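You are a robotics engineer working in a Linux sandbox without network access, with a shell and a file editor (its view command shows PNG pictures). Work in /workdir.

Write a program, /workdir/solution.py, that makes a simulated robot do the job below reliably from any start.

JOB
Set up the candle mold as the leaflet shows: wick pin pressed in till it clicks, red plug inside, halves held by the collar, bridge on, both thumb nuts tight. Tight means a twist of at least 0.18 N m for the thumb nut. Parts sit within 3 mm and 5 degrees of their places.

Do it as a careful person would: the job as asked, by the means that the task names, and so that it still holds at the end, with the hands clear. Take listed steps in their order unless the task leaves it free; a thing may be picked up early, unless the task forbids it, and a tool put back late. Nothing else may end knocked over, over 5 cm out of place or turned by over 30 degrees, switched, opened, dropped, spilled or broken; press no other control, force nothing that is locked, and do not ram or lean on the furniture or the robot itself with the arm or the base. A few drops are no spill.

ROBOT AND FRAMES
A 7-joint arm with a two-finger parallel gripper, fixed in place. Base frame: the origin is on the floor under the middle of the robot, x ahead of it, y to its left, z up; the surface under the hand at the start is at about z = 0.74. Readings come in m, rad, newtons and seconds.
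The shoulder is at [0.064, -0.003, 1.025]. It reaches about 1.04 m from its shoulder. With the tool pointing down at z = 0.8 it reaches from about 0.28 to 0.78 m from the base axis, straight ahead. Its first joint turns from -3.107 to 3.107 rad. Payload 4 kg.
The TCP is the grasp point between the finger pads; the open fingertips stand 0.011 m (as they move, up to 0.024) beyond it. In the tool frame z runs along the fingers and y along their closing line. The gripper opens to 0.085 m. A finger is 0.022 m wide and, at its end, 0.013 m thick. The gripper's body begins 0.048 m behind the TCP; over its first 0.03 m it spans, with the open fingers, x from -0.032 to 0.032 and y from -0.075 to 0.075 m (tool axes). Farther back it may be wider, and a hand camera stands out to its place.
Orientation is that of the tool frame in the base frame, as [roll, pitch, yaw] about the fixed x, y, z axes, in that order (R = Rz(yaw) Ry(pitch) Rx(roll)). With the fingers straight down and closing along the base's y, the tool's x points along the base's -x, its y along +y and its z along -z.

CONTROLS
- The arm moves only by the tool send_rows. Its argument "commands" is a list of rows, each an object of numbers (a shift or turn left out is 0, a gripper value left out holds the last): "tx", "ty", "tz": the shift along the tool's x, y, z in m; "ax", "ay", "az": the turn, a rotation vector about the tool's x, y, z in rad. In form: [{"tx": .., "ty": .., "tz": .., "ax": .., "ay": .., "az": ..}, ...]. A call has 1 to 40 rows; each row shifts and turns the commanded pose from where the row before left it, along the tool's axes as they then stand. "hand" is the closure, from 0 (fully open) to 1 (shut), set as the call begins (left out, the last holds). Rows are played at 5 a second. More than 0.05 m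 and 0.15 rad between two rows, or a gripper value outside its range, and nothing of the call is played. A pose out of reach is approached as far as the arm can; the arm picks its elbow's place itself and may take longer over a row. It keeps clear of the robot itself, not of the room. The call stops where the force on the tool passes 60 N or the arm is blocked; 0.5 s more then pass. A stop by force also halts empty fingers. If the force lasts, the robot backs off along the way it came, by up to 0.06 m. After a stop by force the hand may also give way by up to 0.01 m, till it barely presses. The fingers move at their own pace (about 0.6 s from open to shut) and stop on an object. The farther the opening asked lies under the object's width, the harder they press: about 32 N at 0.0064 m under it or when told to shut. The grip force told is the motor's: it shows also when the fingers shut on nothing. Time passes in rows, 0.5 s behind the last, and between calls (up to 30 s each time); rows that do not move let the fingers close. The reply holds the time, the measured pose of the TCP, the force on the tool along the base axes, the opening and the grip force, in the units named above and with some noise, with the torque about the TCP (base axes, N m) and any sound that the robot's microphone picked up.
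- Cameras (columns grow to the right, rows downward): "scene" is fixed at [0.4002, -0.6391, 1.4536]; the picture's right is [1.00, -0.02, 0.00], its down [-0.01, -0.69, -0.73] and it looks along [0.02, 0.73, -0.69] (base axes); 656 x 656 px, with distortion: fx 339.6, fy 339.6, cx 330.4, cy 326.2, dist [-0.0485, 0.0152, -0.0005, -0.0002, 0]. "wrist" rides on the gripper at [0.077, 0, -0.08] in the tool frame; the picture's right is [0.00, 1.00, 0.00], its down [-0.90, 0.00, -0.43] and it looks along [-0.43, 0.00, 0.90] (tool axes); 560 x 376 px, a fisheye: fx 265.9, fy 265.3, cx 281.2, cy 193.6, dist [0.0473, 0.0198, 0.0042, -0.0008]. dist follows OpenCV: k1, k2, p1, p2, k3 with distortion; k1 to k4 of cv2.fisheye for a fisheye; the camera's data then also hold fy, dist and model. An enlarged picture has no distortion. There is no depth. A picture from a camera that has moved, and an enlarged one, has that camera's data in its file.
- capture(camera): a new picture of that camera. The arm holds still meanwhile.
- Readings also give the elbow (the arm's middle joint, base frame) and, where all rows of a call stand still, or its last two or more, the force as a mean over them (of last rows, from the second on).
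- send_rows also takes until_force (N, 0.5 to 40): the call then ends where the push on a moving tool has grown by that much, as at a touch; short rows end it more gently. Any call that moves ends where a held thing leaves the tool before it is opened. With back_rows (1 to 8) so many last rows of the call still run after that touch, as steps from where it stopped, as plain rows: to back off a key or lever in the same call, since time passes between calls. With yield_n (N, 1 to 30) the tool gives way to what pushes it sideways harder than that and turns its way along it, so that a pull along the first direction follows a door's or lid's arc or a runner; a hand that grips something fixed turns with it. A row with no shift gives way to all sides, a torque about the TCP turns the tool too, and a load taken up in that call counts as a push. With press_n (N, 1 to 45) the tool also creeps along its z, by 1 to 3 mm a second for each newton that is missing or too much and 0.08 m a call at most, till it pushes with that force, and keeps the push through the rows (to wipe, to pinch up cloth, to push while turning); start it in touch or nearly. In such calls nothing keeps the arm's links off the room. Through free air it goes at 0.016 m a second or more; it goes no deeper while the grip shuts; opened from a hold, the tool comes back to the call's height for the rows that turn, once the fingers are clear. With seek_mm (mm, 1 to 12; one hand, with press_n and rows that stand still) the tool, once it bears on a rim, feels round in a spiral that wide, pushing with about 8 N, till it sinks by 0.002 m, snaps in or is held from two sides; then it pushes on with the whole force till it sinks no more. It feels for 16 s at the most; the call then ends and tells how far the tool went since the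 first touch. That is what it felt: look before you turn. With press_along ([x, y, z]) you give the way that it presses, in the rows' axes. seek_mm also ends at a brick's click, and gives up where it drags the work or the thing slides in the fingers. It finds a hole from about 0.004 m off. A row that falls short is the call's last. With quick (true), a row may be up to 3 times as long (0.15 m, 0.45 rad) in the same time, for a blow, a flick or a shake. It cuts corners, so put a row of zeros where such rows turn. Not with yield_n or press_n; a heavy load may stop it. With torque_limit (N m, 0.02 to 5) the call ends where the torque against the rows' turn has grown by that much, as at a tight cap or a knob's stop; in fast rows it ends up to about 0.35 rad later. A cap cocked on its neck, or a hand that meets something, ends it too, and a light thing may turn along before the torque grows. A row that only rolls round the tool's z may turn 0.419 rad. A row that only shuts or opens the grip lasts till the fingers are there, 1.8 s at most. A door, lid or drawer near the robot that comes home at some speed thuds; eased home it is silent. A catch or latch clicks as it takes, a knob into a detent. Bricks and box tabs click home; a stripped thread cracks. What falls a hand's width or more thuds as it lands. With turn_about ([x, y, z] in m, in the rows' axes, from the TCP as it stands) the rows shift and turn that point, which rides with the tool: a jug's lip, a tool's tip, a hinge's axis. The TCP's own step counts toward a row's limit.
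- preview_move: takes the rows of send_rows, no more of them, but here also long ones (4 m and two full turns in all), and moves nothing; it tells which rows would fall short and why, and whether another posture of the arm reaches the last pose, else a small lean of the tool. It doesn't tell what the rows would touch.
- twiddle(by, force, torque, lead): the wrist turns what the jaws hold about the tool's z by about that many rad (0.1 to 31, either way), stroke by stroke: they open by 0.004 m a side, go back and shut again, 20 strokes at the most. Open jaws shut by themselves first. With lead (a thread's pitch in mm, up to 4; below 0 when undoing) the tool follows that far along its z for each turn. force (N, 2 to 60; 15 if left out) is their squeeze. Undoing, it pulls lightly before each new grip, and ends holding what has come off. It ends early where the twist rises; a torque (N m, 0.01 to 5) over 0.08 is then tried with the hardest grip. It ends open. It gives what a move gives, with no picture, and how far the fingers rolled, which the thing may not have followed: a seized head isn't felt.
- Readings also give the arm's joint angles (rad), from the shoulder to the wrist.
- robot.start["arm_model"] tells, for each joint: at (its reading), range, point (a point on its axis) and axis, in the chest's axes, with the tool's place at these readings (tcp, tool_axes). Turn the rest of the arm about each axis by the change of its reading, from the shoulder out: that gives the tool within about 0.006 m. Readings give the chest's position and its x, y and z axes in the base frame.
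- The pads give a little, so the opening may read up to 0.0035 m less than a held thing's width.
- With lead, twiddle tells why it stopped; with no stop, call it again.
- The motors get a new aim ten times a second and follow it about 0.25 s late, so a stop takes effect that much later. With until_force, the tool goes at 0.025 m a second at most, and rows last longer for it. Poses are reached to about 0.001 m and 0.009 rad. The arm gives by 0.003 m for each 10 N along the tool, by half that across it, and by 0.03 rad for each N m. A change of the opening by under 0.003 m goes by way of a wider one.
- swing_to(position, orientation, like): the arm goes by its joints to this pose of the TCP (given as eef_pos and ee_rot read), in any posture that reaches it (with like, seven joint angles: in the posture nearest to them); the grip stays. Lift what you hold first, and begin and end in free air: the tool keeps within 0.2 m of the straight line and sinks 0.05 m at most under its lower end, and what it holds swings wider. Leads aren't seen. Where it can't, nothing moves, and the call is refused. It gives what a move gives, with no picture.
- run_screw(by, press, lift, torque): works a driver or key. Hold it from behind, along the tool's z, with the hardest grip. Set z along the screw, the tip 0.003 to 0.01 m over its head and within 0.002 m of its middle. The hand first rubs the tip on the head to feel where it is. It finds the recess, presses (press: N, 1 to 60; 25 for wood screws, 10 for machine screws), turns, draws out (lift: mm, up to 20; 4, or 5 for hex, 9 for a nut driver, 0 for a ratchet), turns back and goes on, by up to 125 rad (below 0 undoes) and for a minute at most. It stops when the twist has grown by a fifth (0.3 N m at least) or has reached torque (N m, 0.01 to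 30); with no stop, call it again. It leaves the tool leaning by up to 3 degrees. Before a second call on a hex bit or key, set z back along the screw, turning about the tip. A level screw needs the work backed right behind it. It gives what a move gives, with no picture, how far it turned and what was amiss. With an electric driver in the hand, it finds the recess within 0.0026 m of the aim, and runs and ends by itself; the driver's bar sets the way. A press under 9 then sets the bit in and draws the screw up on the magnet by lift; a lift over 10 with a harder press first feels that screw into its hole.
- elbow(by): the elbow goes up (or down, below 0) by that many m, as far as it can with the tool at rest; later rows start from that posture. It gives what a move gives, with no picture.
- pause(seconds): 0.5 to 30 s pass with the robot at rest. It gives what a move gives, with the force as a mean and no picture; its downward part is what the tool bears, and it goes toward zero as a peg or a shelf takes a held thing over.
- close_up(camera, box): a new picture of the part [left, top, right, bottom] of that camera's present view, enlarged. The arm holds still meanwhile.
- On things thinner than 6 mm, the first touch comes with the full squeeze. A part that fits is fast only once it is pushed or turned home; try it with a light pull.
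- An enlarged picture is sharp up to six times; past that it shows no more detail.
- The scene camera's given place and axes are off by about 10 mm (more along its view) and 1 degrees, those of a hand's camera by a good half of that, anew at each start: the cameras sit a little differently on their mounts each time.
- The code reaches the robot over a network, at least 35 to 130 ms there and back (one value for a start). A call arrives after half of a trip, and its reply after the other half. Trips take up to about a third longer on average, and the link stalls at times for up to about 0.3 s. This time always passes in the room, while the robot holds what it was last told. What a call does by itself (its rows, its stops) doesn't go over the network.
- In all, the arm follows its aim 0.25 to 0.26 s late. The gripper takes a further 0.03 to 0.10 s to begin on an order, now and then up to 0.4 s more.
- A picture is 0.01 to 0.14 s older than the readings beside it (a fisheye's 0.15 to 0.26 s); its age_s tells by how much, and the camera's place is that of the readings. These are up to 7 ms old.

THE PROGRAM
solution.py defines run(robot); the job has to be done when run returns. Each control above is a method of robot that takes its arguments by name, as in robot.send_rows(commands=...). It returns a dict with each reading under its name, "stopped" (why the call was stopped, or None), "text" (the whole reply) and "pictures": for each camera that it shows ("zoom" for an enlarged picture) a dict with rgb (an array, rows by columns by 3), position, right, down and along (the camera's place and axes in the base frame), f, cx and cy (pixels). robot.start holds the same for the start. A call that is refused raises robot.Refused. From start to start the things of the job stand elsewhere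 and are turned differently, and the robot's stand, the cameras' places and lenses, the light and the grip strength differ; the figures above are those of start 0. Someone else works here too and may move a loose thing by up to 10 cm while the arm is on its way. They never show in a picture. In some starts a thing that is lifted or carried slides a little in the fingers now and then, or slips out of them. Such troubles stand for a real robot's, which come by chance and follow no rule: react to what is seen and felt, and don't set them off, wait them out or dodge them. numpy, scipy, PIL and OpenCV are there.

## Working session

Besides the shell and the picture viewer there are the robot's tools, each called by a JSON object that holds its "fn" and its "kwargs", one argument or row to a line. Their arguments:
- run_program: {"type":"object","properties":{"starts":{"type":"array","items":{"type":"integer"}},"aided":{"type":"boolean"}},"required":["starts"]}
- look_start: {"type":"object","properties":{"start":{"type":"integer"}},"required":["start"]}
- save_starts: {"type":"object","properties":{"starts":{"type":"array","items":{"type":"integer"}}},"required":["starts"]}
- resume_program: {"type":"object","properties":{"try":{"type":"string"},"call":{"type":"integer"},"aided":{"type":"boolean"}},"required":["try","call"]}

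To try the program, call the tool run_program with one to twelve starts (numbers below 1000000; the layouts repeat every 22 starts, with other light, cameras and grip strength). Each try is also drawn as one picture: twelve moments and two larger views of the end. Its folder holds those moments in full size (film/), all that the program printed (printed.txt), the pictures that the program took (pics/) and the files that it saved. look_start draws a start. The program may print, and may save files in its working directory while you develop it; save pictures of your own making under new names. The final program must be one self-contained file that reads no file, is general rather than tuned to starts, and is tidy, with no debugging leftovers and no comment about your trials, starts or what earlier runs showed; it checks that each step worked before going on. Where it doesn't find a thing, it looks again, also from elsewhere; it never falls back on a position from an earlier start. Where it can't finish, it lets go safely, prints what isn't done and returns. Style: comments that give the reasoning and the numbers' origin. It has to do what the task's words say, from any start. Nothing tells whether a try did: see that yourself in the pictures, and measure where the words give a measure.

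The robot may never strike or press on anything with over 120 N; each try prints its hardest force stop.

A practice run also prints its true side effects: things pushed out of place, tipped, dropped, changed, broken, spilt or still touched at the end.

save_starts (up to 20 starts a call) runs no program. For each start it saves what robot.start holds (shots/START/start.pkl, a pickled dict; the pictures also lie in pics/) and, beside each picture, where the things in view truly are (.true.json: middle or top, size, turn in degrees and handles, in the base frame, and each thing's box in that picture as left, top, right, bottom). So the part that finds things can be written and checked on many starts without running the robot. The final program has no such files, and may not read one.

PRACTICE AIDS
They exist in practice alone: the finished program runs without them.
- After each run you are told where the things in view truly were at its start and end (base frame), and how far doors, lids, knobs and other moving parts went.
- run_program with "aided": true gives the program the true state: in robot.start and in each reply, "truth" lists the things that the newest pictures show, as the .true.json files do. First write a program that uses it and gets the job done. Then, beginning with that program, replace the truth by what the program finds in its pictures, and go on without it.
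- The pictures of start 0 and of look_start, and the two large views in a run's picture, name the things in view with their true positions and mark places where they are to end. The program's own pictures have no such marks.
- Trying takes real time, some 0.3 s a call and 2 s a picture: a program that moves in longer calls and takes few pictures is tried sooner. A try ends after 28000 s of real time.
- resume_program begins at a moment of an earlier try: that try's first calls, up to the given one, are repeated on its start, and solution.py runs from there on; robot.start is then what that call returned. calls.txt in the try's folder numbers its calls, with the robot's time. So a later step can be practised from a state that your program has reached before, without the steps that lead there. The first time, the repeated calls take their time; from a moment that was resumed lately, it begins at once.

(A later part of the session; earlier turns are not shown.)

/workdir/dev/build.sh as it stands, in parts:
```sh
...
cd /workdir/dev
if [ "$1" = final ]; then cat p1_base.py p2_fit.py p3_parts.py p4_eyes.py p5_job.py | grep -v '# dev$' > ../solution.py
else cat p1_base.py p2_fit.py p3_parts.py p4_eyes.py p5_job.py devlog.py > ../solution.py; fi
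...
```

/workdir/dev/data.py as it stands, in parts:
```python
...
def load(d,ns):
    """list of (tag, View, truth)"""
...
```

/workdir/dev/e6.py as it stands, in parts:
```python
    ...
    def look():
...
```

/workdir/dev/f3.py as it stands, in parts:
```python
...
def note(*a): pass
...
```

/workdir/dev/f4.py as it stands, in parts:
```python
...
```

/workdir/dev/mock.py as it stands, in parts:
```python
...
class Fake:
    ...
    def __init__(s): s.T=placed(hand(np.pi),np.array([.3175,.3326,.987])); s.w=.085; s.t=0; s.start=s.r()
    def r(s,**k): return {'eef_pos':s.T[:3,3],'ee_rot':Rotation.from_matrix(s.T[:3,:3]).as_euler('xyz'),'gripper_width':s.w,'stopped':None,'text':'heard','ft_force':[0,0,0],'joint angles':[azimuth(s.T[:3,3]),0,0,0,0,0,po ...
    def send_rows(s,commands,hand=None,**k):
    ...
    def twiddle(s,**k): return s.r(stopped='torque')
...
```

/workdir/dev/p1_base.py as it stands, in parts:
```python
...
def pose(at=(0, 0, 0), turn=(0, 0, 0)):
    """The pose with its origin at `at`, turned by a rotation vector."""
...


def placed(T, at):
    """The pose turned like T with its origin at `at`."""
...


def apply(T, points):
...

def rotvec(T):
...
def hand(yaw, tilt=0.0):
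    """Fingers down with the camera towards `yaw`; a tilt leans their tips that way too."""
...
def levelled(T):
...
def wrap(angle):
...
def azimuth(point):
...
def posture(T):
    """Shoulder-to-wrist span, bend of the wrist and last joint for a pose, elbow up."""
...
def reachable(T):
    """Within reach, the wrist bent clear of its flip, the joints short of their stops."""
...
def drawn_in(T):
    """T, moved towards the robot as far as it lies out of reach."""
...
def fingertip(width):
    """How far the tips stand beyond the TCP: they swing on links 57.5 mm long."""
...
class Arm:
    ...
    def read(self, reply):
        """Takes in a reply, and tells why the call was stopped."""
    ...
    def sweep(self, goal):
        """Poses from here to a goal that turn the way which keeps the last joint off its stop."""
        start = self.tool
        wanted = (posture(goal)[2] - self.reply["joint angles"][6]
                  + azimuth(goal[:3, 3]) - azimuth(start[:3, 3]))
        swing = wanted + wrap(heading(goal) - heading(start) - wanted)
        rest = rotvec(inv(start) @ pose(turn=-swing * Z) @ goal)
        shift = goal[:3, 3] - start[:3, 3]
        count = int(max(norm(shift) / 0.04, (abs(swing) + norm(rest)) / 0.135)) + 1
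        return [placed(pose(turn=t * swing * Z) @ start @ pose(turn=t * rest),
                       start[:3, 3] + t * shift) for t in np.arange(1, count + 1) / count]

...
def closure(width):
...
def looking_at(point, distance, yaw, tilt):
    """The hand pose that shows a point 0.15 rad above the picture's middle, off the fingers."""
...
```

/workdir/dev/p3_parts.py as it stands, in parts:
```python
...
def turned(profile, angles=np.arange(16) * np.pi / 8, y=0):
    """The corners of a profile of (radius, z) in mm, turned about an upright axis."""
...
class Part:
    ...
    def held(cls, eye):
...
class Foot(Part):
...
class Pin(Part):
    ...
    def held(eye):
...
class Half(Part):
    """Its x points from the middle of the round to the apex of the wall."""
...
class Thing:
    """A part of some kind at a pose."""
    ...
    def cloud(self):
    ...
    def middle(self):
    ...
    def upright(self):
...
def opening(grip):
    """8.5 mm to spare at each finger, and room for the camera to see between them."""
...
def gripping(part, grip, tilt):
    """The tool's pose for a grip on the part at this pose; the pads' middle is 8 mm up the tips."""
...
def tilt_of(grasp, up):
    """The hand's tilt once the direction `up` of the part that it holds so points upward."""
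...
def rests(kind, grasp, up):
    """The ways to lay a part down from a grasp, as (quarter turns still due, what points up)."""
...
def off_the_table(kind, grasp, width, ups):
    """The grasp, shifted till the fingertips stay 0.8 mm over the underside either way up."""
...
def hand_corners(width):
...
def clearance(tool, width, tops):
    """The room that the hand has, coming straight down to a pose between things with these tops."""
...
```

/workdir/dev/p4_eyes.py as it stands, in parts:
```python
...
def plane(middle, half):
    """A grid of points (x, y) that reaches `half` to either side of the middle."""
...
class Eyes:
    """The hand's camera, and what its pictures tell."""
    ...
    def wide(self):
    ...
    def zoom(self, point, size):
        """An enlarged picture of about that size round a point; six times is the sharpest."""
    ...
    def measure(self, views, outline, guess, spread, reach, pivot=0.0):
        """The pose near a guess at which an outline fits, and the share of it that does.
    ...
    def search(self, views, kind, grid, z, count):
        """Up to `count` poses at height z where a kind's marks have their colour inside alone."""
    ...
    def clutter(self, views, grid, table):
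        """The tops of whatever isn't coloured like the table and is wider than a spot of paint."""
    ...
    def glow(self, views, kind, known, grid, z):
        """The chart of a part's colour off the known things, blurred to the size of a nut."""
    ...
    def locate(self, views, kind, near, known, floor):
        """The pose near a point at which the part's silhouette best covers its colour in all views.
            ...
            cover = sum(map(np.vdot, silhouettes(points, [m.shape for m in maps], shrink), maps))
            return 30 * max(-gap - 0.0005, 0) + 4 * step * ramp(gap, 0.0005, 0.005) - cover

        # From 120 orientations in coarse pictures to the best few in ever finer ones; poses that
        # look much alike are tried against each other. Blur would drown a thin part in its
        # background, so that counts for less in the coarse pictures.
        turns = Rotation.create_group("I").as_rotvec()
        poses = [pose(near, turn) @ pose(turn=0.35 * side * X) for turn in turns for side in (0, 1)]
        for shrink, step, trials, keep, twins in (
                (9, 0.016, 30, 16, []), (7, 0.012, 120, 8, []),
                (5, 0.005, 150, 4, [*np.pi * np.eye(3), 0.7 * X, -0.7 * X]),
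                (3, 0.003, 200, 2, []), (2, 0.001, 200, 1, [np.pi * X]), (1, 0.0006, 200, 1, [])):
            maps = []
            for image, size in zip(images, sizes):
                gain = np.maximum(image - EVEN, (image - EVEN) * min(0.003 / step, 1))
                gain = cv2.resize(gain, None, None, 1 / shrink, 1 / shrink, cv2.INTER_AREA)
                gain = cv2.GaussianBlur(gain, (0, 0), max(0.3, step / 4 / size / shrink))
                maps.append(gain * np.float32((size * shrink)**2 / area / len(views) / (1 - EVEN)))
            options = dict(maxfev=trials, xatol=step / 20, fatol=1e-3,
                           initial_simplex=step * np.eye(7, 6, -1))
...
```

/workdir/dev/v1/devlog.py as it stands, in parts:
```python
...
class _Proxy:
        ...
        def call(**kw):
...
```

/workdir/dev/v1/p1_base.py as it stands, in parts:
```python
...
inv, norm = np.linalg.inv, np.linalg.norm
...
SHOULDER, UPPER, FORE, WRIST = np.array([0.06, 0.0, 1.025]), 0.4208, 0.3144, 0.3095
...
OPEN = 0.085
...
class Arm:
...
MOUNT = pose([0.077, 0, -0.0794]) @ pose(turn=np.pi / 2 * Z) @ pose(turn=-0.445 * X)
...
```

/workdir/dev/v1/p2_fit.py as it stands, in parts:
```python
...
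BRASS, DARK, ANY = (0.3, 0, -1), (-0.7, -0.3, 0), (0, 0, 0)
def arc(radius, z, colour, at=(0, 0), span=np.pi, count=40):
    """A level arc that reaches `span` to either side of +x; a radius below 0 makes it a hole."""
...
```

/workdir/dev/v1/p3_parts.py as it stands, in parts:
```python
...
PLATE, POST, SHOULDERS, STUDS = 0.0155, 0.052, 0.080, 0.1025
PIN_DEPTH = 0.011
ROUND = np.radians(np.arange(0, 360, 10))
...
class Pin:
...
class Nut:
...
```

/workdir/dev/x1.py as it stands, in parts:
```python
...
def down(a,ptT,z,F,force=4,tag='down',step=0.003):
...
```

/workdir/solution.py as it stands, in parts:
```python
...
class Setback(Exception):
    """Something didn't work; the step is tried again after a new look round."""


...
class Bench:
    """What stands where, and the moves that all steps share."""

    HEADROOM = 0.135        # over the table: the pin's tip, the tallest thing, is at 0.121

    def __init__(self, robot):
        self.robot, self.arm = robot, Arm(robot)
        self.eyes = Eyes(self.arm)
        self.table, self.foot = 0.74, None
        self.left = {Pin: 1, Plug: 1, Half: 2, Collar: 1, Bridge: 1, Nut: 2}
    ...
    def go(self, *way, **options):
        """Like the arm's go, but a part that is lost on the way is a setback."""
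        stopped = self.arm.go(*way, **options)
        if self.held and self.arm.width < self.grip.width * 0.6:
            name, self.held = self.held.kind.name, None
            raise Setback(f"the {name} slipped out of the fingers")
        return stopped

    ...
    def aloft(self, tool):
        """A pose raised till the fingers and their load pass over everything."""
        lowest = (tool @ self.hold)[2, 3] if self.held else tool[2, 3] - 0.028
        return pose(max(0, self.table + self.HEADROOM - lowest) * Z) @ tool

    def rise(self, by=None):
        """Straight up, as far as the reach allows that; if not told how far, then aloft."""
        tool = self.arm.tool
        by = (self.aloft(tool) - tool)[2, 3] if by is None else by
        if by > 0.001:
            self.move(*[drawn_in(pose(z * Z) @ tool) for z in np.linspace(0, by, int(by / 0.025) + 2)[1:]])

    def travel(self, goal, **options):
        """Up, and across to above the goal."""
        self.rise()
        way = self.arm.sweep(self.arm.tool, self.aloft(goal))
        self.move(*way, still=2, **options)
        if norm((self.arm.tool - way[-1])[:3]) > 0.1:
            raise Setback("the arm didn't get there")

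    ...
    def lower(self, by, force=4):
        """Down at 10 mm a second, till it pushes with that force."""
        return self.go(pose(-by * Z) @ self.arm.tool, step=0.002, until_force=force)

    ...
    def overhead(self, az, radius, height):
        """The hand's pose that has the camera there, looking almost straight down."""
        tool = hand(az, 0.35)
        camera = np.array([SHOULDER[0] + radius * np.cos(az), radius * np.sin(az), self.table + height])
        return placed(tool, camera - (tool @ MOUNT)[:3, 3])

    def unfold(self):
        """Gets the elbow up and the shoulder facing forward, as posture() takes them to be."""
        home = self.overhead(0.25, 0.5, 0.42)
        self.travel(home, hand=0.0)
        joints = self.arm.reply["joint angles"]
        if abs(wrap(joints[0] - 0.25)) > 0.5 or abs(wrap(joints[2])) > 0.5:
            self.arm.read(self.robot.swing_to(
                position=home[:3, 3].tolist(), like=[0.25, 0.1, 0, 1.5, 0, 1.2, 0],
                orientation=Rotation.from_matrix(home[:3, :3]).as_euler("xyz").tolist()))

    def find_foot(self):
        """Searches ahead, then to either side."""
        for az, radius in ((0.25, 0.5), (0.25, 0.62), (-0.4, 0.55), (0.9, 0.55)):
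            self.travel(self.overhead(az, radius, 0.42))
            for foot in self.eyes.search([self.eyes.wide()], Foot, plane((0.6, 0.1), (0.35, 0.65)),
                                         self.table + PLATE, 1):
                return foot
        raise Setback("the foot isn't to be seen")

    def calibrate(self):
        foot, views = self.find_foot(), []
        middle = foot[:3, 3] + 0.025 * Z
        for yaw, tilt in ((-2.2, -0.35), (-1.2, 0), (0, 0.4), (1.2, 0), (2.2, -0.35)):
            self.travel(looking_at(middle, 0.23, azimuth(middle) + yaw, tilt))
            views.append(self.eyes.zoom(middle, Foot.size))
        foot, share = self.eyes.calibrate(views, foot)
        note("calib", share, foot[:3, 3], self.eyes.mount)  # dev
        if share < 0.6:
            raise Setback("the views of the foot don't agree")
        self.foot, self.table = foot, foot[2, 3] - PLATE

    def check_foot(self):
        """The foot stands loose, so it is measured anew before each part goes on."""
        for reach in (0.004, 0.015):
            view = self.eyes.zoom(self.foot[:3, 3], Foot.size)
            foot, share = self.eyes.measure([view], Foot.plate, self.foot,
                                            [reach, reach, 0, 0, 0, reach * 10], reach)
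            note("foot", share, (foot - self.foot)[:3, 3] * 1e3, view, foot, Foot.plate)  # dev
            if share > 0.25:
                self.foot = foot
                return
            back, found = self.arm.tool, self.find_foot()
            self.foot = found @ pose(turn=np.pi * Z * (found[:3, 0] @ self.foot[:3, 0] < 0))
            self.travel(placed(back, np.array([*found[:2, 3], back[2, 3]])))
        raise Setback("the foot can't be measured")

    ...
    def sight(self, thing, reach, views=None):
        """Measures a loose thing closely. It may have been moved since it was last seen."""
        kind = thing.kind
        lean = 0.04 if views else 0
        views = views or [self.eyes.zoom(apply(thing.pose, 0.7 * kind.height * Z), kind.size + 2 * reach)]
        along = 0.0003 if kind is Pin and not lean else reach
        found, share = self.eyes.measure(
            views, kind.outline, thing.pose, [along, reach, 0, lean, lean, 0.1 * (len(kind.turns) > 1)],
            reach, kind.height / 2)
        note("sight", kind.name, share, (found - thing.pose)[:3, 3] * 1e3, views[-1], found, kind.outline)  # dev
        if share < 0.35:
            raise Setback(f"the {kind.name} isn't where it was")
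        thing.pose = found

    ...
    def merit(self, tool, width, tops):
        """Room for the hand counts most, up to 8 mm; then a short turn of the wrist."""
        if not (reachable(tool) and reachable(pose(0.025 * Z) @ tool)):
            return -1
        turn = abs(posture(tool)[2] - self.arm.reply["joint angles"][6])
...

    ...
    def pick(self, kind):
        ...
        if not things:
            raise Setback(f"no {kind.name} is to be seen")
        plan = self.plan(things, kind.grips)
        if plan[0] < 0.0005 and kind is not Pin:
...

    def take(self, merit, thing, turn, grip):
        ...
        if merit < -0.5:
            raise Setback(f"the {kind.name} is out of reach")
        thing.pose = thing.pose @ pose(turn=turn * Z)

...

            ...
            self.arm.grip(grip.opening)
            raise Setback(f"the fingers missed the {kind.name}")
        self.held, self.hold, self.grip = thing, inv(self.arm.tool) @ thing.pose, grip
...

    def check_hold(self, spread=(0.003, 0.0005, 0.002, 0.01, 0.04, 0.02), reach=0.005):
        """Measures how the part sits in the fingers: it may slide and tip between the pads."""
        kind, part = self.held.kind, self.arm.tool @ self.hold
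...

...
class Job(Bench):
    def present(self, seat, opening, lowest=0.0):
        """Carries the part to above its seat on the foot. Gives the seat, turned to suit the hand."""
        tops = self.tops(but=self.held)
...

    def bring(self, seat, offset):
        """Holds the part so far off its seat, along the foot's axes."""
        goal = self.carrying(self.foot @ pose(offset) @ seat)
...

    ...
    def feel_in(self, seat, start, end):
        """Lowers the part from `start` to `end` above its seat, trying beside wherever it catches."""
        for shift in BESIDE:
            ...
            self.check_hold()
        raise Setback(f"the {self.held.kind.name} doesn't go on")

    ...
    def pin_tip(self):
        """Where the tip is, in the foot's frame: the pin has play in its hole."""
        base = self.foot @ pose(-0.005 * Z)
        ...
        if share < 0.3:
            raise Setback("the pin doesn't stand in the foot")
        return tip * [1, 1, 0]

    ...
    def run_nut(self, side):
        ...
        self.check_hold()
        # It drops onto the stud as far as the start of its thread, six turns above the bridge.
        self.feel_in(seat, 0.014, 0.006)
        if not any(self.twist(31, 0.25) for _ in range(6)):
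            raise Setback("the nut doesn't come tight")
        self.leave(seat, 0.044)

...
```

```bash
cd /workdir/dev && python3 - <<'E'
s=open('p4_eyes.py').read()
s=s.replace('''                (9, 0.016, 30, 16, []), (7, 0.012, 120, 8, []),
                (5, 0.005, 150, 4, [*np.pi * np.eye(3), 0.7 * X, -0.7 * X]),
''','''                (9, 0.016, 30, 16, []), (7, 0.012, 120, 8, []), (5, 0.005, 150, 4, eighths),
''')
s=s.replace('''        for shrink, step, trials, keep, twins in (''','''        eighths = [k * np.pi / 4 * axis for k in range(1, 8) for axis in (X, Y)] + [np.pi * Z]
        for shrink, step, trials, keep, twins in (''')
open('p4_eyes.py','w').write(s)
E
cat > p5_job.py <<'E'


# ---------------------------------------------------------------- handling

class Setback(Exception):
    """Something didn't work; the step is tried again after a new look round."""


# A way to take a thing: the tool's pose in its frame, and what is to point up when it is laid down
# again; None if it can go to its seat as it is held.
Plan = namedtuple("Plan", "merit thing grip grasp up")


def ring(radius, count):
    return list(arc(radius, 0, ANY, count=count)[:, :3])


def apart(points, others):
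    """How far each point lies from the nearest of the others, seen from above."""
    return cKDTree(others[:, :2]).query(points[:, :2])[0]


class Bench:
    """What stands where, and the moves that all steps share."""

    HEADROOM = 0.135        # over the table: the pin's tip, the tallest thing, is at 0.121

    def __init__(self, robot):
        self.robot, self.arm = robot, Arm(robot)
        self.eyes = Eyes(self.arm)
        self.table, self.foot = 0.74, None
        self.seated = {}                # step: its thing, posed in the foot's frame
        self.loose, self.clutter = [], np.zeros((0, 3))
        self.first_look = self.last_look = None     # wide pictures, and the things known in them
        self.unsure = {}                # kind that may lie any way up: where it last was
        self.held = self.hold = None    # a thing, and its pose in the hand
        self.opening, self.least = OPEN, 0.0        # to let go of it; below which it is gone

    # ---- moving

    def go(self, *way, **options):
        """Like the arm's go, but a part that is lost on the way is a setback."""
        stopped = self.arm.go(*way, **options)
        if self.held and (self.arm.width < self.least or "left the tool" in stopped):
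            kind, self.held = self.held.kind, None
            self.unsure[kind] = self.arm.tool[:3, 3]
            raise Setback(f"the {kind.name} slipped out of the fingers")
        return stopped

    def move(self, *way, **options):
        if stopped := self.go(*way, **options):
            raise Setback(stopped)

    def aloft(self, tool):
        """A pose raised till the fingers and their load pass over everything."""
        lowest = tool[2, 3] - 0.028
        if self.held:
            lowest = min(lowest, apply(tool @ self.hold, self.held.kind.corners)[:, 2].min())
        return pose(max(0, self.table + self.HEADROOM - lowest) * Z) @ tool

    def rise(self, by=None):
        """Straight up, as far as the reach allows that; if not told how far, then aloft."""
        tool = self.arm.tool
        by = (self.aloft(tool) - tool)[2, 3] if by is None else by
        if by > 0.001:
            heights = np.linspace(0, by, int(by / 0.025) + 2)[1:]
            self.move(*[drawn_in(pose(z * Z) @ tool) for z in heights])

    def travel(self, goal, **options):
        """Up, and across to above the goal; upright in between, if the wrist can't turn tilted."""
        def way_to(end):
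            return [drawn_in(self.aloft(tool)) for tool in self.arm.sweep(self.aloft(end))]

        self.rise()
        if not all(map(reachable, way_to(goal)[:-1])):
            for stop in (self.arm.tool, goal):
                if stop[2, 2] > -0.9:
                    self.move(*way_to(levelled(stop)))
        way = way_to(goal)
        self.move(*way, still=2, **options)
        if norm((self.arm.tool - way[-1])[:3]) > 0.1:
            raise Setback("the arm didn't get there")

    def sink(self, goal):
        """Down to a pose where nothing should be in the way; a touch before it is a setback."""
        by = (self.arm.tool - goal)[2, 3]
        heights = np.linspace(by, 0, int(abs(by) / 0.02) + 2)[1:]
        stopped = self.go(*[drawn_in(pose(z * Z) @ goal) for z in heights], step=0.005, until_force=4)
        if stopped and (self.arm.tool - goal)[2, 3] > 0.003:
            raise Setback("something is in the way")

    def settle(self, goal, point=0 * Z):
        """A small move that ends with a point of the hand within 0.5 mm: the joints stick a bit."""
        self.move(goal, still=1)
        for _ in range(3):
            miss = apply(goal, point) - apply(self.arm.tool, point)
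            if norm(miss[:2]) < 0.00055:
                break
            self.move(pose(0.8 * miss) @ self.arm.tool, still=1)

    def lower(self, by, force=4):
        """Down at 10 mm a second, till it pushes with that force."""
        self.go(pose(-by * Z) @ self.arm.tool, step=0.002, until_force=force)

    def unfold(self):
        """Gets the elbow up and the shoulder facing forward, as posture() takes them to be."""
        home = self.overhead(0.25, 0.5, 0.42)
        self.travel(home, hand=0.0)
        joints = self.arm.reply["joint angles"]
        if abs(wrap(joints[0] - 0.25)) > 0.5 or abs(wrap(joints[2])) > 0.5:
            self.arm.read(self.robot.swing_to(
                position=home[:3, 3].tolist(), like=[0.25, 0.1, 0, 1.5, 0, 1.2, 0],
                orientation=Rotation.from_matrix(home[:3, :3]).as_euler("xyz").tolist()))

    # ---- places to look from

    def overhead(self, az, radius, height):
        """The hand's pose that has the camera there, looking almost straight down."""
        tool = hand(az, 0.35)
        camera = np.array([SHOULDER[0] + radius * np.cos(az), radius * np.sin(az), self.table + height])
        return placed(tool, camera - (tool @ MOUNT)[:3, 3])

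    def vantage(self, tool, point):
        """The hand aloft, turned like `tool`, where it sees a point past the fingers and their load."""
        tool = self.aloft(placed(tool, point))
        camera = tool @ MOUNT
        ray = camera[:3, :3] @ (0, -0.3, 1)
        return pose(point - camera[:3, 3] - ray * (point - camera[:3, 3])[2] / ray[2]) @ tool

    def over_foot(self, y, z, closing=0.0):
        """The upright hand over the foot, closing in that direction, its last joint mid-range."""
        return min((self.foot @ pose((0, y, z)) @ hand(closing + side * np.pi / 2) for side in (-1, 1)),
                   key=lambda tool: abs(posture(tool)[2]))

    def two_views(self, point, size):
        """Pictures from 6 cm to either side of here, for the depth that one doesn't give."""
        here, views = self.arm.tool, []
        for side in (-0.06, 0.06):
            self.move(drawn_in(here @ pose(side * Y)), still=2)
            views.append(self.eyes.zoom(point, size))
        return views

    def views_round(self, point, size):
        views = []
        for yaw, tilt in ((-2.2, -0.35), (-1.2, 0), (0, 0.4), (1.2, 0), (2.2, -0.35)):
            self.travel(looking_at(point, 0.23, azimuth(point) + yaw, tilt), hand=0.0)
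            views.append(self.eyes.zoom(point, size))
        return views

    # ---- finding

    def find_foot(self):
        """Searches ahead, then to either side."""
        for az, radius in ((0.25, 0.5), (0.25, 0.62), (-0.4, 0.55), (0.9, 0.55)):
            self.travel(self.overhead(az, radius, 0.42))
            for foot in self.eyes.search([self.eyes.wide()], Foot, plane((0.6, 0.1), (0.35, 0.65)),
                                         self.table + PLATE, 1):
                return foot
        raise Setback("the foot isn't to be seen")

    def calibrate(self):
        foot = self.find_foot()
        foot, share = self.eyes.calibrate(self.views_round(foot[:3, 3] + 0.025 * Z, Foot.size), foot)
        note("calib", share, foot[:3, 3], self.eyes.mount)  # dev
        if share < 0.6:
            raise Setback("the views of the foot don't agree")
        self.foot, self.table = foot, foot[2, 3] - PLATE

    def check_foot(self, tool):
        """The foot stands loose, so it is measured anew before each step, with the hand so turned."""
        for _ in range(2):
            self.travel(self.vantage(tool, self.foot[:3, 3]))
            view = self.eyes.zoom(self.foot[:3, 3], Foot.size)
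            (foot, share), (farther, better) = (
                self.eyes.measure([view], Foot.plate, self.foot, [reach, reach, 0, 0, 0, 10 * reach],
                                  reach) for reach in (0.002, 0.015))
            foot, share = (farther, better) if better > share + 0.1 else (foot, share)
            note("foot", share, (foot - self.foot)[:3, 3] * 1e3, better, view, foot, Foot.plate)  # dev
            if share > 0.3:
                self.foot = foot
                return
            found = self.find_foot()
            self.foot = found @ pose(turn=np.pi * Z * (found[:3, 0] @ self.foot[:3, 0] < 0))
        raise Setback("the foot can't be measured")

    def floor(self, points):
        """The height of the table, or of the foot's plate, under each point."""
        return self.table + PLATE * (abs(apply(inv(self.foot), points)[:, :2]) < (0.05, 0.075)).all(1)

    def built(self):
        return [Thing(Foot, self.foot),
                *[Thing(thing.kind, self.foot @ thing.pose) for thing in self.seated.values()]]

    def tops(self, things):
        return np.vstack([self.clutter, *[thing.cloud() for thing in things]])

    def sweep_up(self, things):
        """Known things are no clutter; 14 mm is the blur of the chart round them."""
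        known = np.vstack([thing.cloud() for thing in things])
        self.clutter = self.clutter[(apart(self.clutter, known) > 0.014)
                                    & (self.floor(self.clutter) == self.table)]

    def grid(self):
        """The table round the foot, as far as the arm reaches."""
        return plane((0.65, self.foot[1, 3]), (0.31, 0.52))

    def survey(self, wanted, attempt):
        """Six wide pictures, from other places at each attempt, give the parts that stand upright."""
        views, az, grid = [], azimuth(self.foot[:3, 3]), self.grid()
        fan = 0.33 + 0.12 * (attempt % 3)
        for radius, turns in ((0.71, (fan, 0, -fan)), (0.48 - 0.03 * (attempt % 3), (-fan, 0, fan))):
            for turn in turns:
                self.travel(self.overhead(az + turn, radius, 0.33), hand=0.0)
                views.append(self.eyes.wide())
        self.loose = []
        for kind, count in wanted.items():
            # The pin stands in a hole, in its block or in the foot, 6 mm off the table.
            found = self.eyes.search(views, kind, grid, self.table + 0.006 * (kind is Pin), count + 2)
            found = [at for at in found if kind is Pin or self.floor(at[None, :3, 3]) == self.table]
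            self.loose += [Thing(kind, at) for at in found[:count]]
        self.last_look = views
        self.first_look = self.first_look or (views, self.built() + self.loose)
        holes = [thing.pose[:3, 3] for thing in self.first_look[1] if thing.kind is Pin]
        if Pin in self.unsure:
            self.loose = [thing for thing in self.loose if thing.kind is not Pin or apart(
                thing.pose[None, :3, 3], np.array(holes + [self.foot[:3, 3]])) < 0.01]
        self.clutter = self.eyes.clutter(views, grid, self.table)
        self.sweep_up(self.built() + self.loose)
        self.clutter = np.vstack([self.clutter, *[ring(0.024, 16) + hole + 0.012 * Z for hole in holes]])

    def traces(self, kind, known):
        """Where a kind's colour shows that didn't at first; nearest to where it was lost first."""
        grid, heights = self.grid(), self.table + np.array([0.01, 0.035, 0.07, 0.1])
        now, first = (np.array([self.eyes.glow(views, kind, things, grid, z) for z in heights])
                      for views, things in ((self.last_look, known), self.first_look))
        new, found = (now - 1.5 * first).max(0), []
        for _ in range(4):
            cell = np.unravel_index(new.argmax(), new.shape)
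            found.append((new[cell], np.r_[grid[cell], heights[now[:, cell[0], cell[1]].argmax()]]))
            new[norm(grid - grid[cell], axis=2) < 0.6 * kind.size] = 0
        note("traces", kind.name, [(round(float(s), 3), p) for s, p in found])  # dev
        lost = self.unsure.get(kind, self.foot[:3, 3])
        return sorted([place for strength, place in found if strength > 0.25 * found[0][0]],
                      key=lambda place: norm((place - lost)[:2]))

    def inspect(self, kind, near, known):
        """Looks from all round for a part that may lie any way up; None if there is none."""
        for _ in range(2):
            views = self.views_round(near, kind.size + 0.05)
            found, contrast = self.eyes.locate(views, kind, near, known, self.floor)
            if kind.flips and found[2, 2] < 0:
                found = found @ pose(kind.height * Z, np.pi * X)
            thing = Thing(kind, found)
            note("views", kind.name, near)  # dev
            note("located", kind.name, contrast, self.eyes.margin, found[2, :3], views[2], found, lambda eye: kind.corners)  # dev
            if contrast < 0.4:      # the parts give 0.6 to 0.95
                return None
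            near, before = thing.middle(), near
            if norm(near - before) < 0.035:     # else the pictures may have cut it off
                break
        if thing.upright():
            thing.pose = pose(found[:3, 3], np.arctan2(found[1, 0], found[0, 0]) * Z)
        self.loose = [other for other in self.loose
                      if other.kind is not kind or norm((other.middle() - near)[:2]) > 0.02] + [thing]
        self.sweep_up([thing])
        return thing

    def find(self, kind, count, attempt):
        """The things of a kind to choose from, of which so many are still to be put on.

        A tall part that stands is the right way up; a flat one that has fallen needs a closer look.
        """
        things = [thing for thing in self.loose if thing.kind is kind]
        tall = kind.height > 0.05
        if len(things) == count and (tall or kind not in self.unsure) and attempt < 2:
            return things
        trusted = things if tall and len(things) < count else []
        known = self.built() + [thing for thing in self.loose if thing.kind is not kind] + trusted
        for near in self.traces(kind, known):
            if thing := self.inspect(kind, near, known):
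                return [thing]
        if not things:
            raise Setback(f"no {kind.name} is to be seen")
        return things

    def sight(self, thing, reach, views=None):
        """Measures a standing thing closely. It may have been moved since it was last seen."""
        kind, lean = thing.kind, 0.04 if views else 0
        views = views or [self.eyes.zoom(apply(thing.pose, 0.7 * kind.height * Z), kind.size + 2 * reach)]
        along = 0.0003 if kind is Pin and not lean else reach
        found, share = self.eyes.measure(
            views, kind.outline, thing.pose, [along, reach, 0, lean, lean, 0.1 * (len(kind.turns) > 1)],
            reach, kind.height / 2)
        note("sight", kind.name, share, (found - thing.pose)[:3, 3] * 1e3, views[-1], found, kind.outline)  # dev
        if share < 0.35:
            raise Setback(f"the {kind.name} isn't where it was")
        thing.pose = found

    # ---- taking and leaving

    def merit(self, tool, width, tops):
        """Room for the hand counts most, up to 8 mm; then a short turn of the wrist."""
        corners = apply(tool, hand_corners(width))
        if not (reachable(tool) and reachable(pose(0.025 * Z) @ tool)):
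            return -1
        room = min(clearance(tool, width, tops), 0.008)
        under = (self.floor(corners) - corners[:, 2]).max() - 0.001
        room = min(room, -under) if under > 0 else room
        turn = abs(posture(tool)[2] - self.arm.reply["joint angles"][6])
        return room - 0.02 * (room < 0) - 0.0005 * turn

    def plans(self, thing, grips, tilts):
        """Each way to take a thing. Laying it down costs as much as 7 mm of room, and so does each
        quarter turn that it needs after that."""
        kind, tops = thing.kind, self.tops(self.built() + self.loose)
        tops = tops[norm(tops - thing.middle(), axis=1) < 0.25]
        for turn, grip, tilt in product(kind.alike, grips, tilts):
            part = thing.pose @ pose(turn=turn * Z)
            roll = abs(part[2, :3] @ grip.across)
            if roll > 0.72:
                continue
            grasp = inv(part) @ gripping(part, grip, tilt)
            if any(grip is own for own in kind.grips) and (
                    -0.75 < tilt_of(grasp, Z) < -0.4 if kind is Pin else thing.upright() and tilt == 0):
                due, up = -1, Z
            else:
                due, up = min(rests(kind, grasp, part[2, :3]), key=lambda rest: rest[0],
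                              default=(3, part[2, :3]))
            tool = part @ off_the_table(kind, grasp, grip.width, (part[2, :3], up))
            merit = (self.merit(tool, opening(grip), tops) + grip.bonus
                     - 0.007 * (due + 1) - 0.002 * abs(tilt) - 0.01 * roll)
            yield Plan(merit, Thing(kind, part), grip, inv(part) @ tool, up if due >= 0 else None), thing

    def pick(self, kind, count, attempt):
        """Takes a part in one of its own grips. One that has fallen over, is hemmed in or stands too
        far off is first turned and laid down where the hand gets at it."""
        things = self.find(kind, count, attempt)
        for _ in range(6):
            plans = [each for thing in things for each in self.plans(thing, kind.grips, kind.tilts)]
            if max((plan.merit for plan, _ in plans if plan.up is None), default=-1) < 0:
                plans += [each for thing in things for each in self.plans(
                    thing, kind.grips + kind.catches, np.arange(-3, 6) / 5)]
            plan, thing = max(plans, key=lambda each: each[0].merit)
            self.take(plan, thing)
            if plan.up is None:
                return
            stood = thing.upright()
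            self.set_down(plan.up)
            things = [thing]
            if not (stood or kind is Half and thing.upright()):
                known = self.built() + [other for other in self.loose if other is not thing]
                things = [self.inspect(kind, thing.middle(), known)]
                if not things[0]:
                    raise Setback(f"the {kind.name} has rolled away")
        raise Setback(f"the {kind.name} can't be stood up")

    def take(self, plan, thing):
        kind, thing.pose = thing.kind, plan.thing.pose
        note("take", kind.name, plan.merit, thing.pose[:3, 3], "tilt", tilt_of(thing.pose @ plan.grasp, Z), plan.grip, plan.up)  # dev
        if plan.merit < -0.5:
            raise Setback(f"the {kind.name} is out of reach")
        self.opening, standing = opening(plan.grip), thing.upright()

        def over(gap):
            """The grasp, raised till the fingertips are so far over the part."""
            tool = thing.pose @ plan.grasp
            return pose((thing.cloud()[:, 2].max() + gap + 0.024 - tool[2, 3]) * Z) @ tool

        self.travel(over(0.05), hand=closure(self.opening))
        if standing:
            self.sight(thing, 0.008, kind is Pin and self.two_views(thing.middle(), Pin.size))
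            self.travel(over(0.05))
            self.sink(over(0.012))
            self.move(still=1)
            self.sight(thing, 0.004)
        else:
            self.sink(over(0.012))
        self.settle(over(0.012))
        self.sink(thing.pose @ plan.grasp)
        self.settle(thing.pose @ plan.grasp, 0.015 * Z)
        if kind is Pin and not standing:        # it is so thin that the tips have to feel the table
            self.lower(0.002, force=2)
        self.arm.grip(0)
        note("shut", kind.name, self.arm.width)  # dev
        own = standing and plan.up is None
        self.least = max(0.002, own * (plan.grip.width - 0.005))
        if not self.least < self.arm.width < plan.grip.width + (0.003 if own else 0.008):
            raise Setback(f"the fingers missed the {kind.name}")
        self.held, self.hold = thing, inv(self.arm.tool) @ thing.pose
        if own:     # the fingers have pushed it to their middle and squared it, while it stands
            self.check_hold([0.001, 0.002, 0, 0.04 * (kind is Pin), 0, 0.03], 0.003)

    def check_hold(self, spread=(0.003, 0.0005, 0.002, 0.01, 0.04, 0.02), reach=0.005):
        """Measures how the part sits in the fingers: it may slide and tip between the pads."""
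        kind, part = self.held.kind, self.arm.tool @ self.hold
        view = self.eyes.zoom(apply(part, 0.5 * kind.height * Z), kind.size)
        spread = np.multiply(spread, [1, 1, 1, 1, 1, len(kind.turns) > 1])
        (found, share), (farther, better) = (
            self.eyes.measure([view], kind.held, part, times * spread, times * reach,
                              kind.grips[0].at[2]) for times in (1, 3))
        found, share = (farther, better) if better > share + 0.15 else (found, share)
        note("hold", kind.name, share, better, (inv(part) @ found)[:3, 3] * 1e3, np.degrees(rotvec(inv(part) @ found)), view, found, kind.held)  # dev
        if share > 0.3:
            self.hold = inv(self.arm.tool) @ found

    def carrying(self, part):
        return part @ inv(self.hold)

    def free_spot(self, up):
        """A pose on the table near by for the held part, where the hand can take it up again."""
        kind, here = self.held.kind, self.arm.tool[:3, 3]
        tops = self.tops(self.built() + [thing for thing in self.loose if thing is not self.held])
        lying = Thing(kind, np.eye(4))
        lying.pose[:3, :3] = Rotation.align_vectors([Z], [up])[0].as_matrix()
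        lying = pose(-np.r_[lying.middle()[:2], lying.cloud()[:, 2].min()]) @ lying.pose
        spots = np.array([(x, self.foot[1, 3] + y, self.table) for x in np.arange(0.44, 0.72, 0.03)
                          for y in np.arange(-0.33, 0.34, 0.03)])
        # Up to 0.67 m from the shoulder the hand comes straight down, with reach to spare.
        spots = spots[norm((spots - SHOULDER)[:, :2], axis=1) < 0.67]
        worth = np.minimum(apart(spots, tops), 0.1) - 0.05 * norm(spots - here, axis=1)
        options = []
        for k, yaw in product(np.argsort(-worth)[:20], ROUND[::3]):
            part = pose(spots[k], yaw * Z) @ lying
            tools = [pose(0.012 * Z) @ self.carrying(part)]
            if abs(up[2]) < 0.7 and kind is not Bridge:     # next, the hand leans over its top end
                tools.append(placed(hand(np.arctan2(-part[1, 2], -part[0, 2]), FORWARD),
                                    apply(part, np.array(kind.grips[0].at)) + 0.02 * Z))
            near = tops[norm(tops - spots[k], axis=1) < 0.25]
            options.append((min(self.merit(tool, self.opening, near) for tool in tools)
                            + 0.1 * worth[k], part))
        note("spot", max(o[0] for o in options), max(options, key=lambda option: option[0])[1][:3, 3])  # dev
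        return max(options, key=lambda option: option[0])[1]

    def set_down(self, up):
        """Lays the held part on a free spot, with its direction `up` pointing upward."""
        thing, spot = self.held, self.free_spot(up)
        self.travel(self.carrying(spot))
        self.sink(self.carrying(pose(0.015 * Z) @ spot))
        self.lower(0.022, force=3)
        thing.pose, self.held = spot, None
        self.arm.grip(self.opening)
        if thing.kind is Bridge and abs(up[2]) < 0.7:
            # On its side, no grip can turn it flat; one finger tips it over by its upper edge.
            self.rise(0.012)
            self.move(self.arm.tool @ pose((0, 0.022, -0.005)), step=0.003)
        self.rise()


# ---------------------------------------------------------------- the steps of the leaflet

# Where a part meets a rim it is tried again beside the aim; most fits allow about 1 mm.
BESIDE = [0 * Z, 0 * Z, *ring(0.001, 6), *ring(0.002, 8)]


class Job(Bench):
    def present(self, seat, lowest=0.0):
        """Carries the part to above its seat on the foot. Gives the seat, turned to suit the hand."""
        tops = self.tops([Thing(Foot, self.foot), *[t for t in self.loose if t is not self.held]])
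        seat = max((seat @ pose(turn=turn * Z) for turn in self.held.kind.alike),
                   key=lambda seat: self.merit(self.carrying(pose(lowest * Z) @ self.foot @ seat),
                                               self.opening, tops))
        self.check_foot(self.carrying(self.foot @ seat))
        self.travel(self.carrying(self.foot @ seat))
        self.check_hold()
        return seat

    def bring(self, seat, offset):
        """Holds the part so far off its seat, along the foot's axes."""
        goal = self.carrying(self.foot @ pose(offset) @ seat)
        if (self.arm.tool - goal)[2, 3] > 0.004:
            self.sink(goal)
        self.settle(goal, self.hold[:3, 3])

    def height(self, seat):
        return ((self.arm.tool @ self.hold) - self.foot @ seat)[2, 3]

    def feel_in(self, seat, start, end):
        """Lowers the part from `start` to `end` above its seat, trying beside wherever it catches."""
        for shift in BESIDE:
            self.bring(seat, shift + start * Z)
            self.lower(self.height(seat) - end + 0.002)
            note("feel", self.held.kind.name, shift * 1e3, (inv(self.foot @ seat) @ self.arm.tool @ self.hold)[:3, 3] * 1e3, self.arm.reply["ft_force"])  # dev
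            if self.height(seat) < end + 0.0015:
                return
            start = self.height(seat) + 0.004
            self.rise(0.004)
            self.check_hold()
        raise Setback(f"the {self.held.kind.name} doesn't go on")

    def let_go(self):
        self.loose = [thing for thing in self.loose if thing is not self.held]
        self.held = None
        self.arm.grip(self.opening)
        self.rise()

    def height_over(self, kind, seat):
        """How high two views show a part over its seat; infinite if it isn't there and upright."""
        part = self.foot @ seat
        top = apply(part, kind.height * Z)
        self.travel(self.vantage(levelled(self.arm.tool), top), hand=0.0)
        views, fits = self.two_views(top, kind.size), []
        for lift in (0, 0.003, 0.006):      # a nut stays 6 mm up till it is turned
            fits.append(self.eyes.measure(views, kind.outline, pose(lift * Z) @ part, [
                0.001, 0.001, 0.002, 0.02, 0.02, 0.03 * (len(kind.turns) > 1)], 0.003, kind.height))
        found, share = max(fits, key=lambda each: each[1])
        off = inv(part) @ found
        note("sits", kind.name, share, apply(off, kind.height * Z) * 1e3 - kind.height * 1e3 * Z, np.degrees(rotvec(off)), views[-1], found, kind.outline)  # dev
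        shift = apply(off, kind.height * Z) - kind.height * Z
        there = share > 0.4 and norm(shift[:2]) < 0.003 and norm(rotvec(off)) < np.radians(5)
        return abs(shift[2]) if there else np.inf

    def sits(self, step):
        return self.height_over(step.kind, step.seat) < (0.009 if step.kind is Nut else 0.003)

    def press_pin(self, seat):
        self.opening = 0.016
        seat = self.present(seat)
        self.bring(seat, (PIN_DEPTH + 0.012) * Z)
        self.check_hold((0.001, 0.0005, 0.001, 0.01, 0.04, 0))
        self.arm.clicked = False
        for shift in BESIDE:
            self.bring(seat, shift + (PIN_DEPTH + 0.003) * Z)
            self.lower(0.008, force=3)
            note("pin", shift * 1e3, (inv(self.foot) @ self.arm.tool @ self.hold)[:3, 3] * 1e3, self.arm.reply["ft_force"])  # dev
            if self.height(seat) < PIN_DEPTH - 0.002:
                # It clicks at about 10 N, 2 mm short of the bottom.
                self.lower(self.height(seat) + 0.005, force=18)
                note("pressed", self.height(seat) * 1e3, self.arm.reply["ft_force"], self.arm.clicked)  # dev
                if self.arm.clicked:
                    return
                if self.height(seat) < PIN_DEPTH - 0.006:
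                    break
            # Its end rests on the plate, and at a known height one picture tells where.
            tool = self.arm.tool
            self.hold = inv(tool) @ pose((PIN_DEPTH - self.height(seat)) * Z) @ tool @ self.hold
            self.check_hold((0.001, 0.0005, 0, 0.01, 0.04, 0))
            self.rise(0.003)
        raise Setback("the pin doesn't click into its hole")

    def pin_tip(self):
        """Where the tip is, in the foot's frame: the pin has play in its hole."""
        base = self.foot @ pose(-0.005 * Z)
        self.travel(self.over_foot(0, 0) @ pose(0.02 * X), hand=0.0)
        views = self.two_views(apply(base, 0.085 * Z), 0.08)
        found, share = self.eyes.measure(views, Pin.upper_end, base, [0, 0, 0, 0.04, 0.04, 0], 0.006)
        tip = apply(inv(self.foot) @ found, (Pin.height - 0.006) * Z)
        note("tip", share, tip * 1e3, views[-1], found, Pin.upper_end)  # dev
        if share < 0.3:
            raise Setback("the pin doesn't stand in the foot")
        return tip * [1, 1, 0]

    def right_pin(self):
        """Pinches the pin's tip to the middle if it leans more than the next part's hole allows."""
        for _ in range(3):
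            self.tip = self.pin_tip()
            if norm(self.tip) < 0.0013:
                break
            pinch = self.over_foot(0, 0.094 + fingertip(0.005), np.arctan2(self.tip[1], self.tip[0]))
            self.opening = 0.02
            self.travel(pinch, hand=closure(self.opening))
            self.sink(pinch)
            self.settle(pinch, 0.02 * Z)
            self.arm.grip(0)
            self.let_go()

    def slip_plug(self, seat):
        self.opening = 0.045
        seat = self.present(seat, 0.03)
        # Over the tip first, then down the middle till the palm nears the tip; from there it slides.
        self.feel_in(pose(self.tip) @ seat, 0.108, 0.088)
        self.feel_in(seat, 0.086, 0.031)

    def stand_half(self, seat):
        self.opening = 0.054
        seat, outward = self.present(seat), seat[:3, 0]
        # It comes down nearer to the post, clear of the other half, and closes in above the plug.
        self.bring(seat, 0.011 * outward + 0.105 * Z)
        self.bring(seat, 0.011 * outward + 0.027 * Z)
        self.feel_in(pose(0.0004 * outward) @ seat, 0.027, 0)

    def slide_collar(self, seat):
        self.opening = 0.068
        self.feel_in(self.present(seat), Half.height - seat[2, 3] + 0.004, 0)

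    def lay_bridge(self, seat):
        self.opening = 0.032
        self.feel_in(self.present(seat), STUDS - SHOULDERS + 0.005, 0)

    def start_nut(self, seat):
        """It drops onto the stud as far as the start of its thread, six turns above the bridge."""
        self.feel_in(self.present(seat, 0.006), 0.014, 0.006)

    def tighten(self, seat):
        """Runs a nut down its M6 thread of 1 mm pitch till the twist is well over 0.18 N m."""
        grip = Nut.grips[0]
        self.opening = opening(grip)
        self.check_foot(self.over_foot(0, 0))
        tool = self.over_foot(seat[1, 3], seat[2, 3] + grip.at[2] - 0.008 + fingertip(grip.width))
        self.travel(tool, hand=closure(self.opening))
        self.sink(tool)
        # Six turns take four calls. The pads slip at about 0.28 N m, those of a weak grip sooner.
        for torque in [0.25] * 6 + [0.21] * 3:
            # Stroke by stroke the hand creeps up the nut, so it is set back before each call.
            self.settle(placed(levelled(self.arm.tool), tool[:3, 3]), 0.015 * Z)
            stopped = self.arm.read(self.robot.twiddle(by=11, torque=torque, lead=1.0))
            note("twist", (inv(self.foot) @ self.arm.tool)[:3, 3] * 1e3, stopped)  # dev
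            if stopped:
                break
        self.let_go()
        if "torque" not in stopped:
            raise Setback("the nut doesn't come tight")
        if self.height_over(Nut, seat) > 0.002:
            raise Setback("the nut is stuck above the bridge")

    def do(self, step, wanted, attempt):
        if step.kind is None:
            step.work(self, step.seat)
            return
        if step.kind in (Plug, Bridge):
            self.right_pin()
        if not self.held:
            self.pick(step.kind, wanted[step.kind], attempt)
        step.work(self, step.seat)
        self.let_go()
        if step.kind is not Pin and not self.sits(step):
            self.unsure[step.kind] = self.foot[:3, 3]
            raise Setback(f"the {step.kind.name} isn't in its place")

    def free_hand(self):
        """Lays down what is held; else opens, as the fingers may have shut on a part in place."""
        if self.held:
            # The pin can't stand; turned a quarter forward, it lies.
            lying = np.cross(Z, inv(self.hold)[:3, 1])
            self.set_down(lying / norm(lying) if self.held.kind is Pin else (self.arm.tool @ self.hold)[2, :3])
        else:
            self.let_go()
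E
export OMP_NUM_THREADS=1; python3 f4.py 3 > /tmp/a1 & python3 f4.py 2 > /tmp/a2; wait; paste /tmp/a1 /tmp/a2 | grep -E "t[1-9][0-9]|t[4-9]'|e[3-9]\.|e[0-9][0-9]|^9 "
```

```text
7 bridge ['q0.74 e0.7 t5', 'q0.74 e1.1 t1'] 2.8	7 bridge ['q0.74 e1.3 t1', 'q0.74 e0.6 t0'] 2.8
9 thumb nut ['q0.90 e0.8 t1', 'q0.91 e0.8 t1'] 4.1	9 thumb nut ['q0.90 e0.8 t1', 'q0.91 e0.9 t1'] 4.4
```

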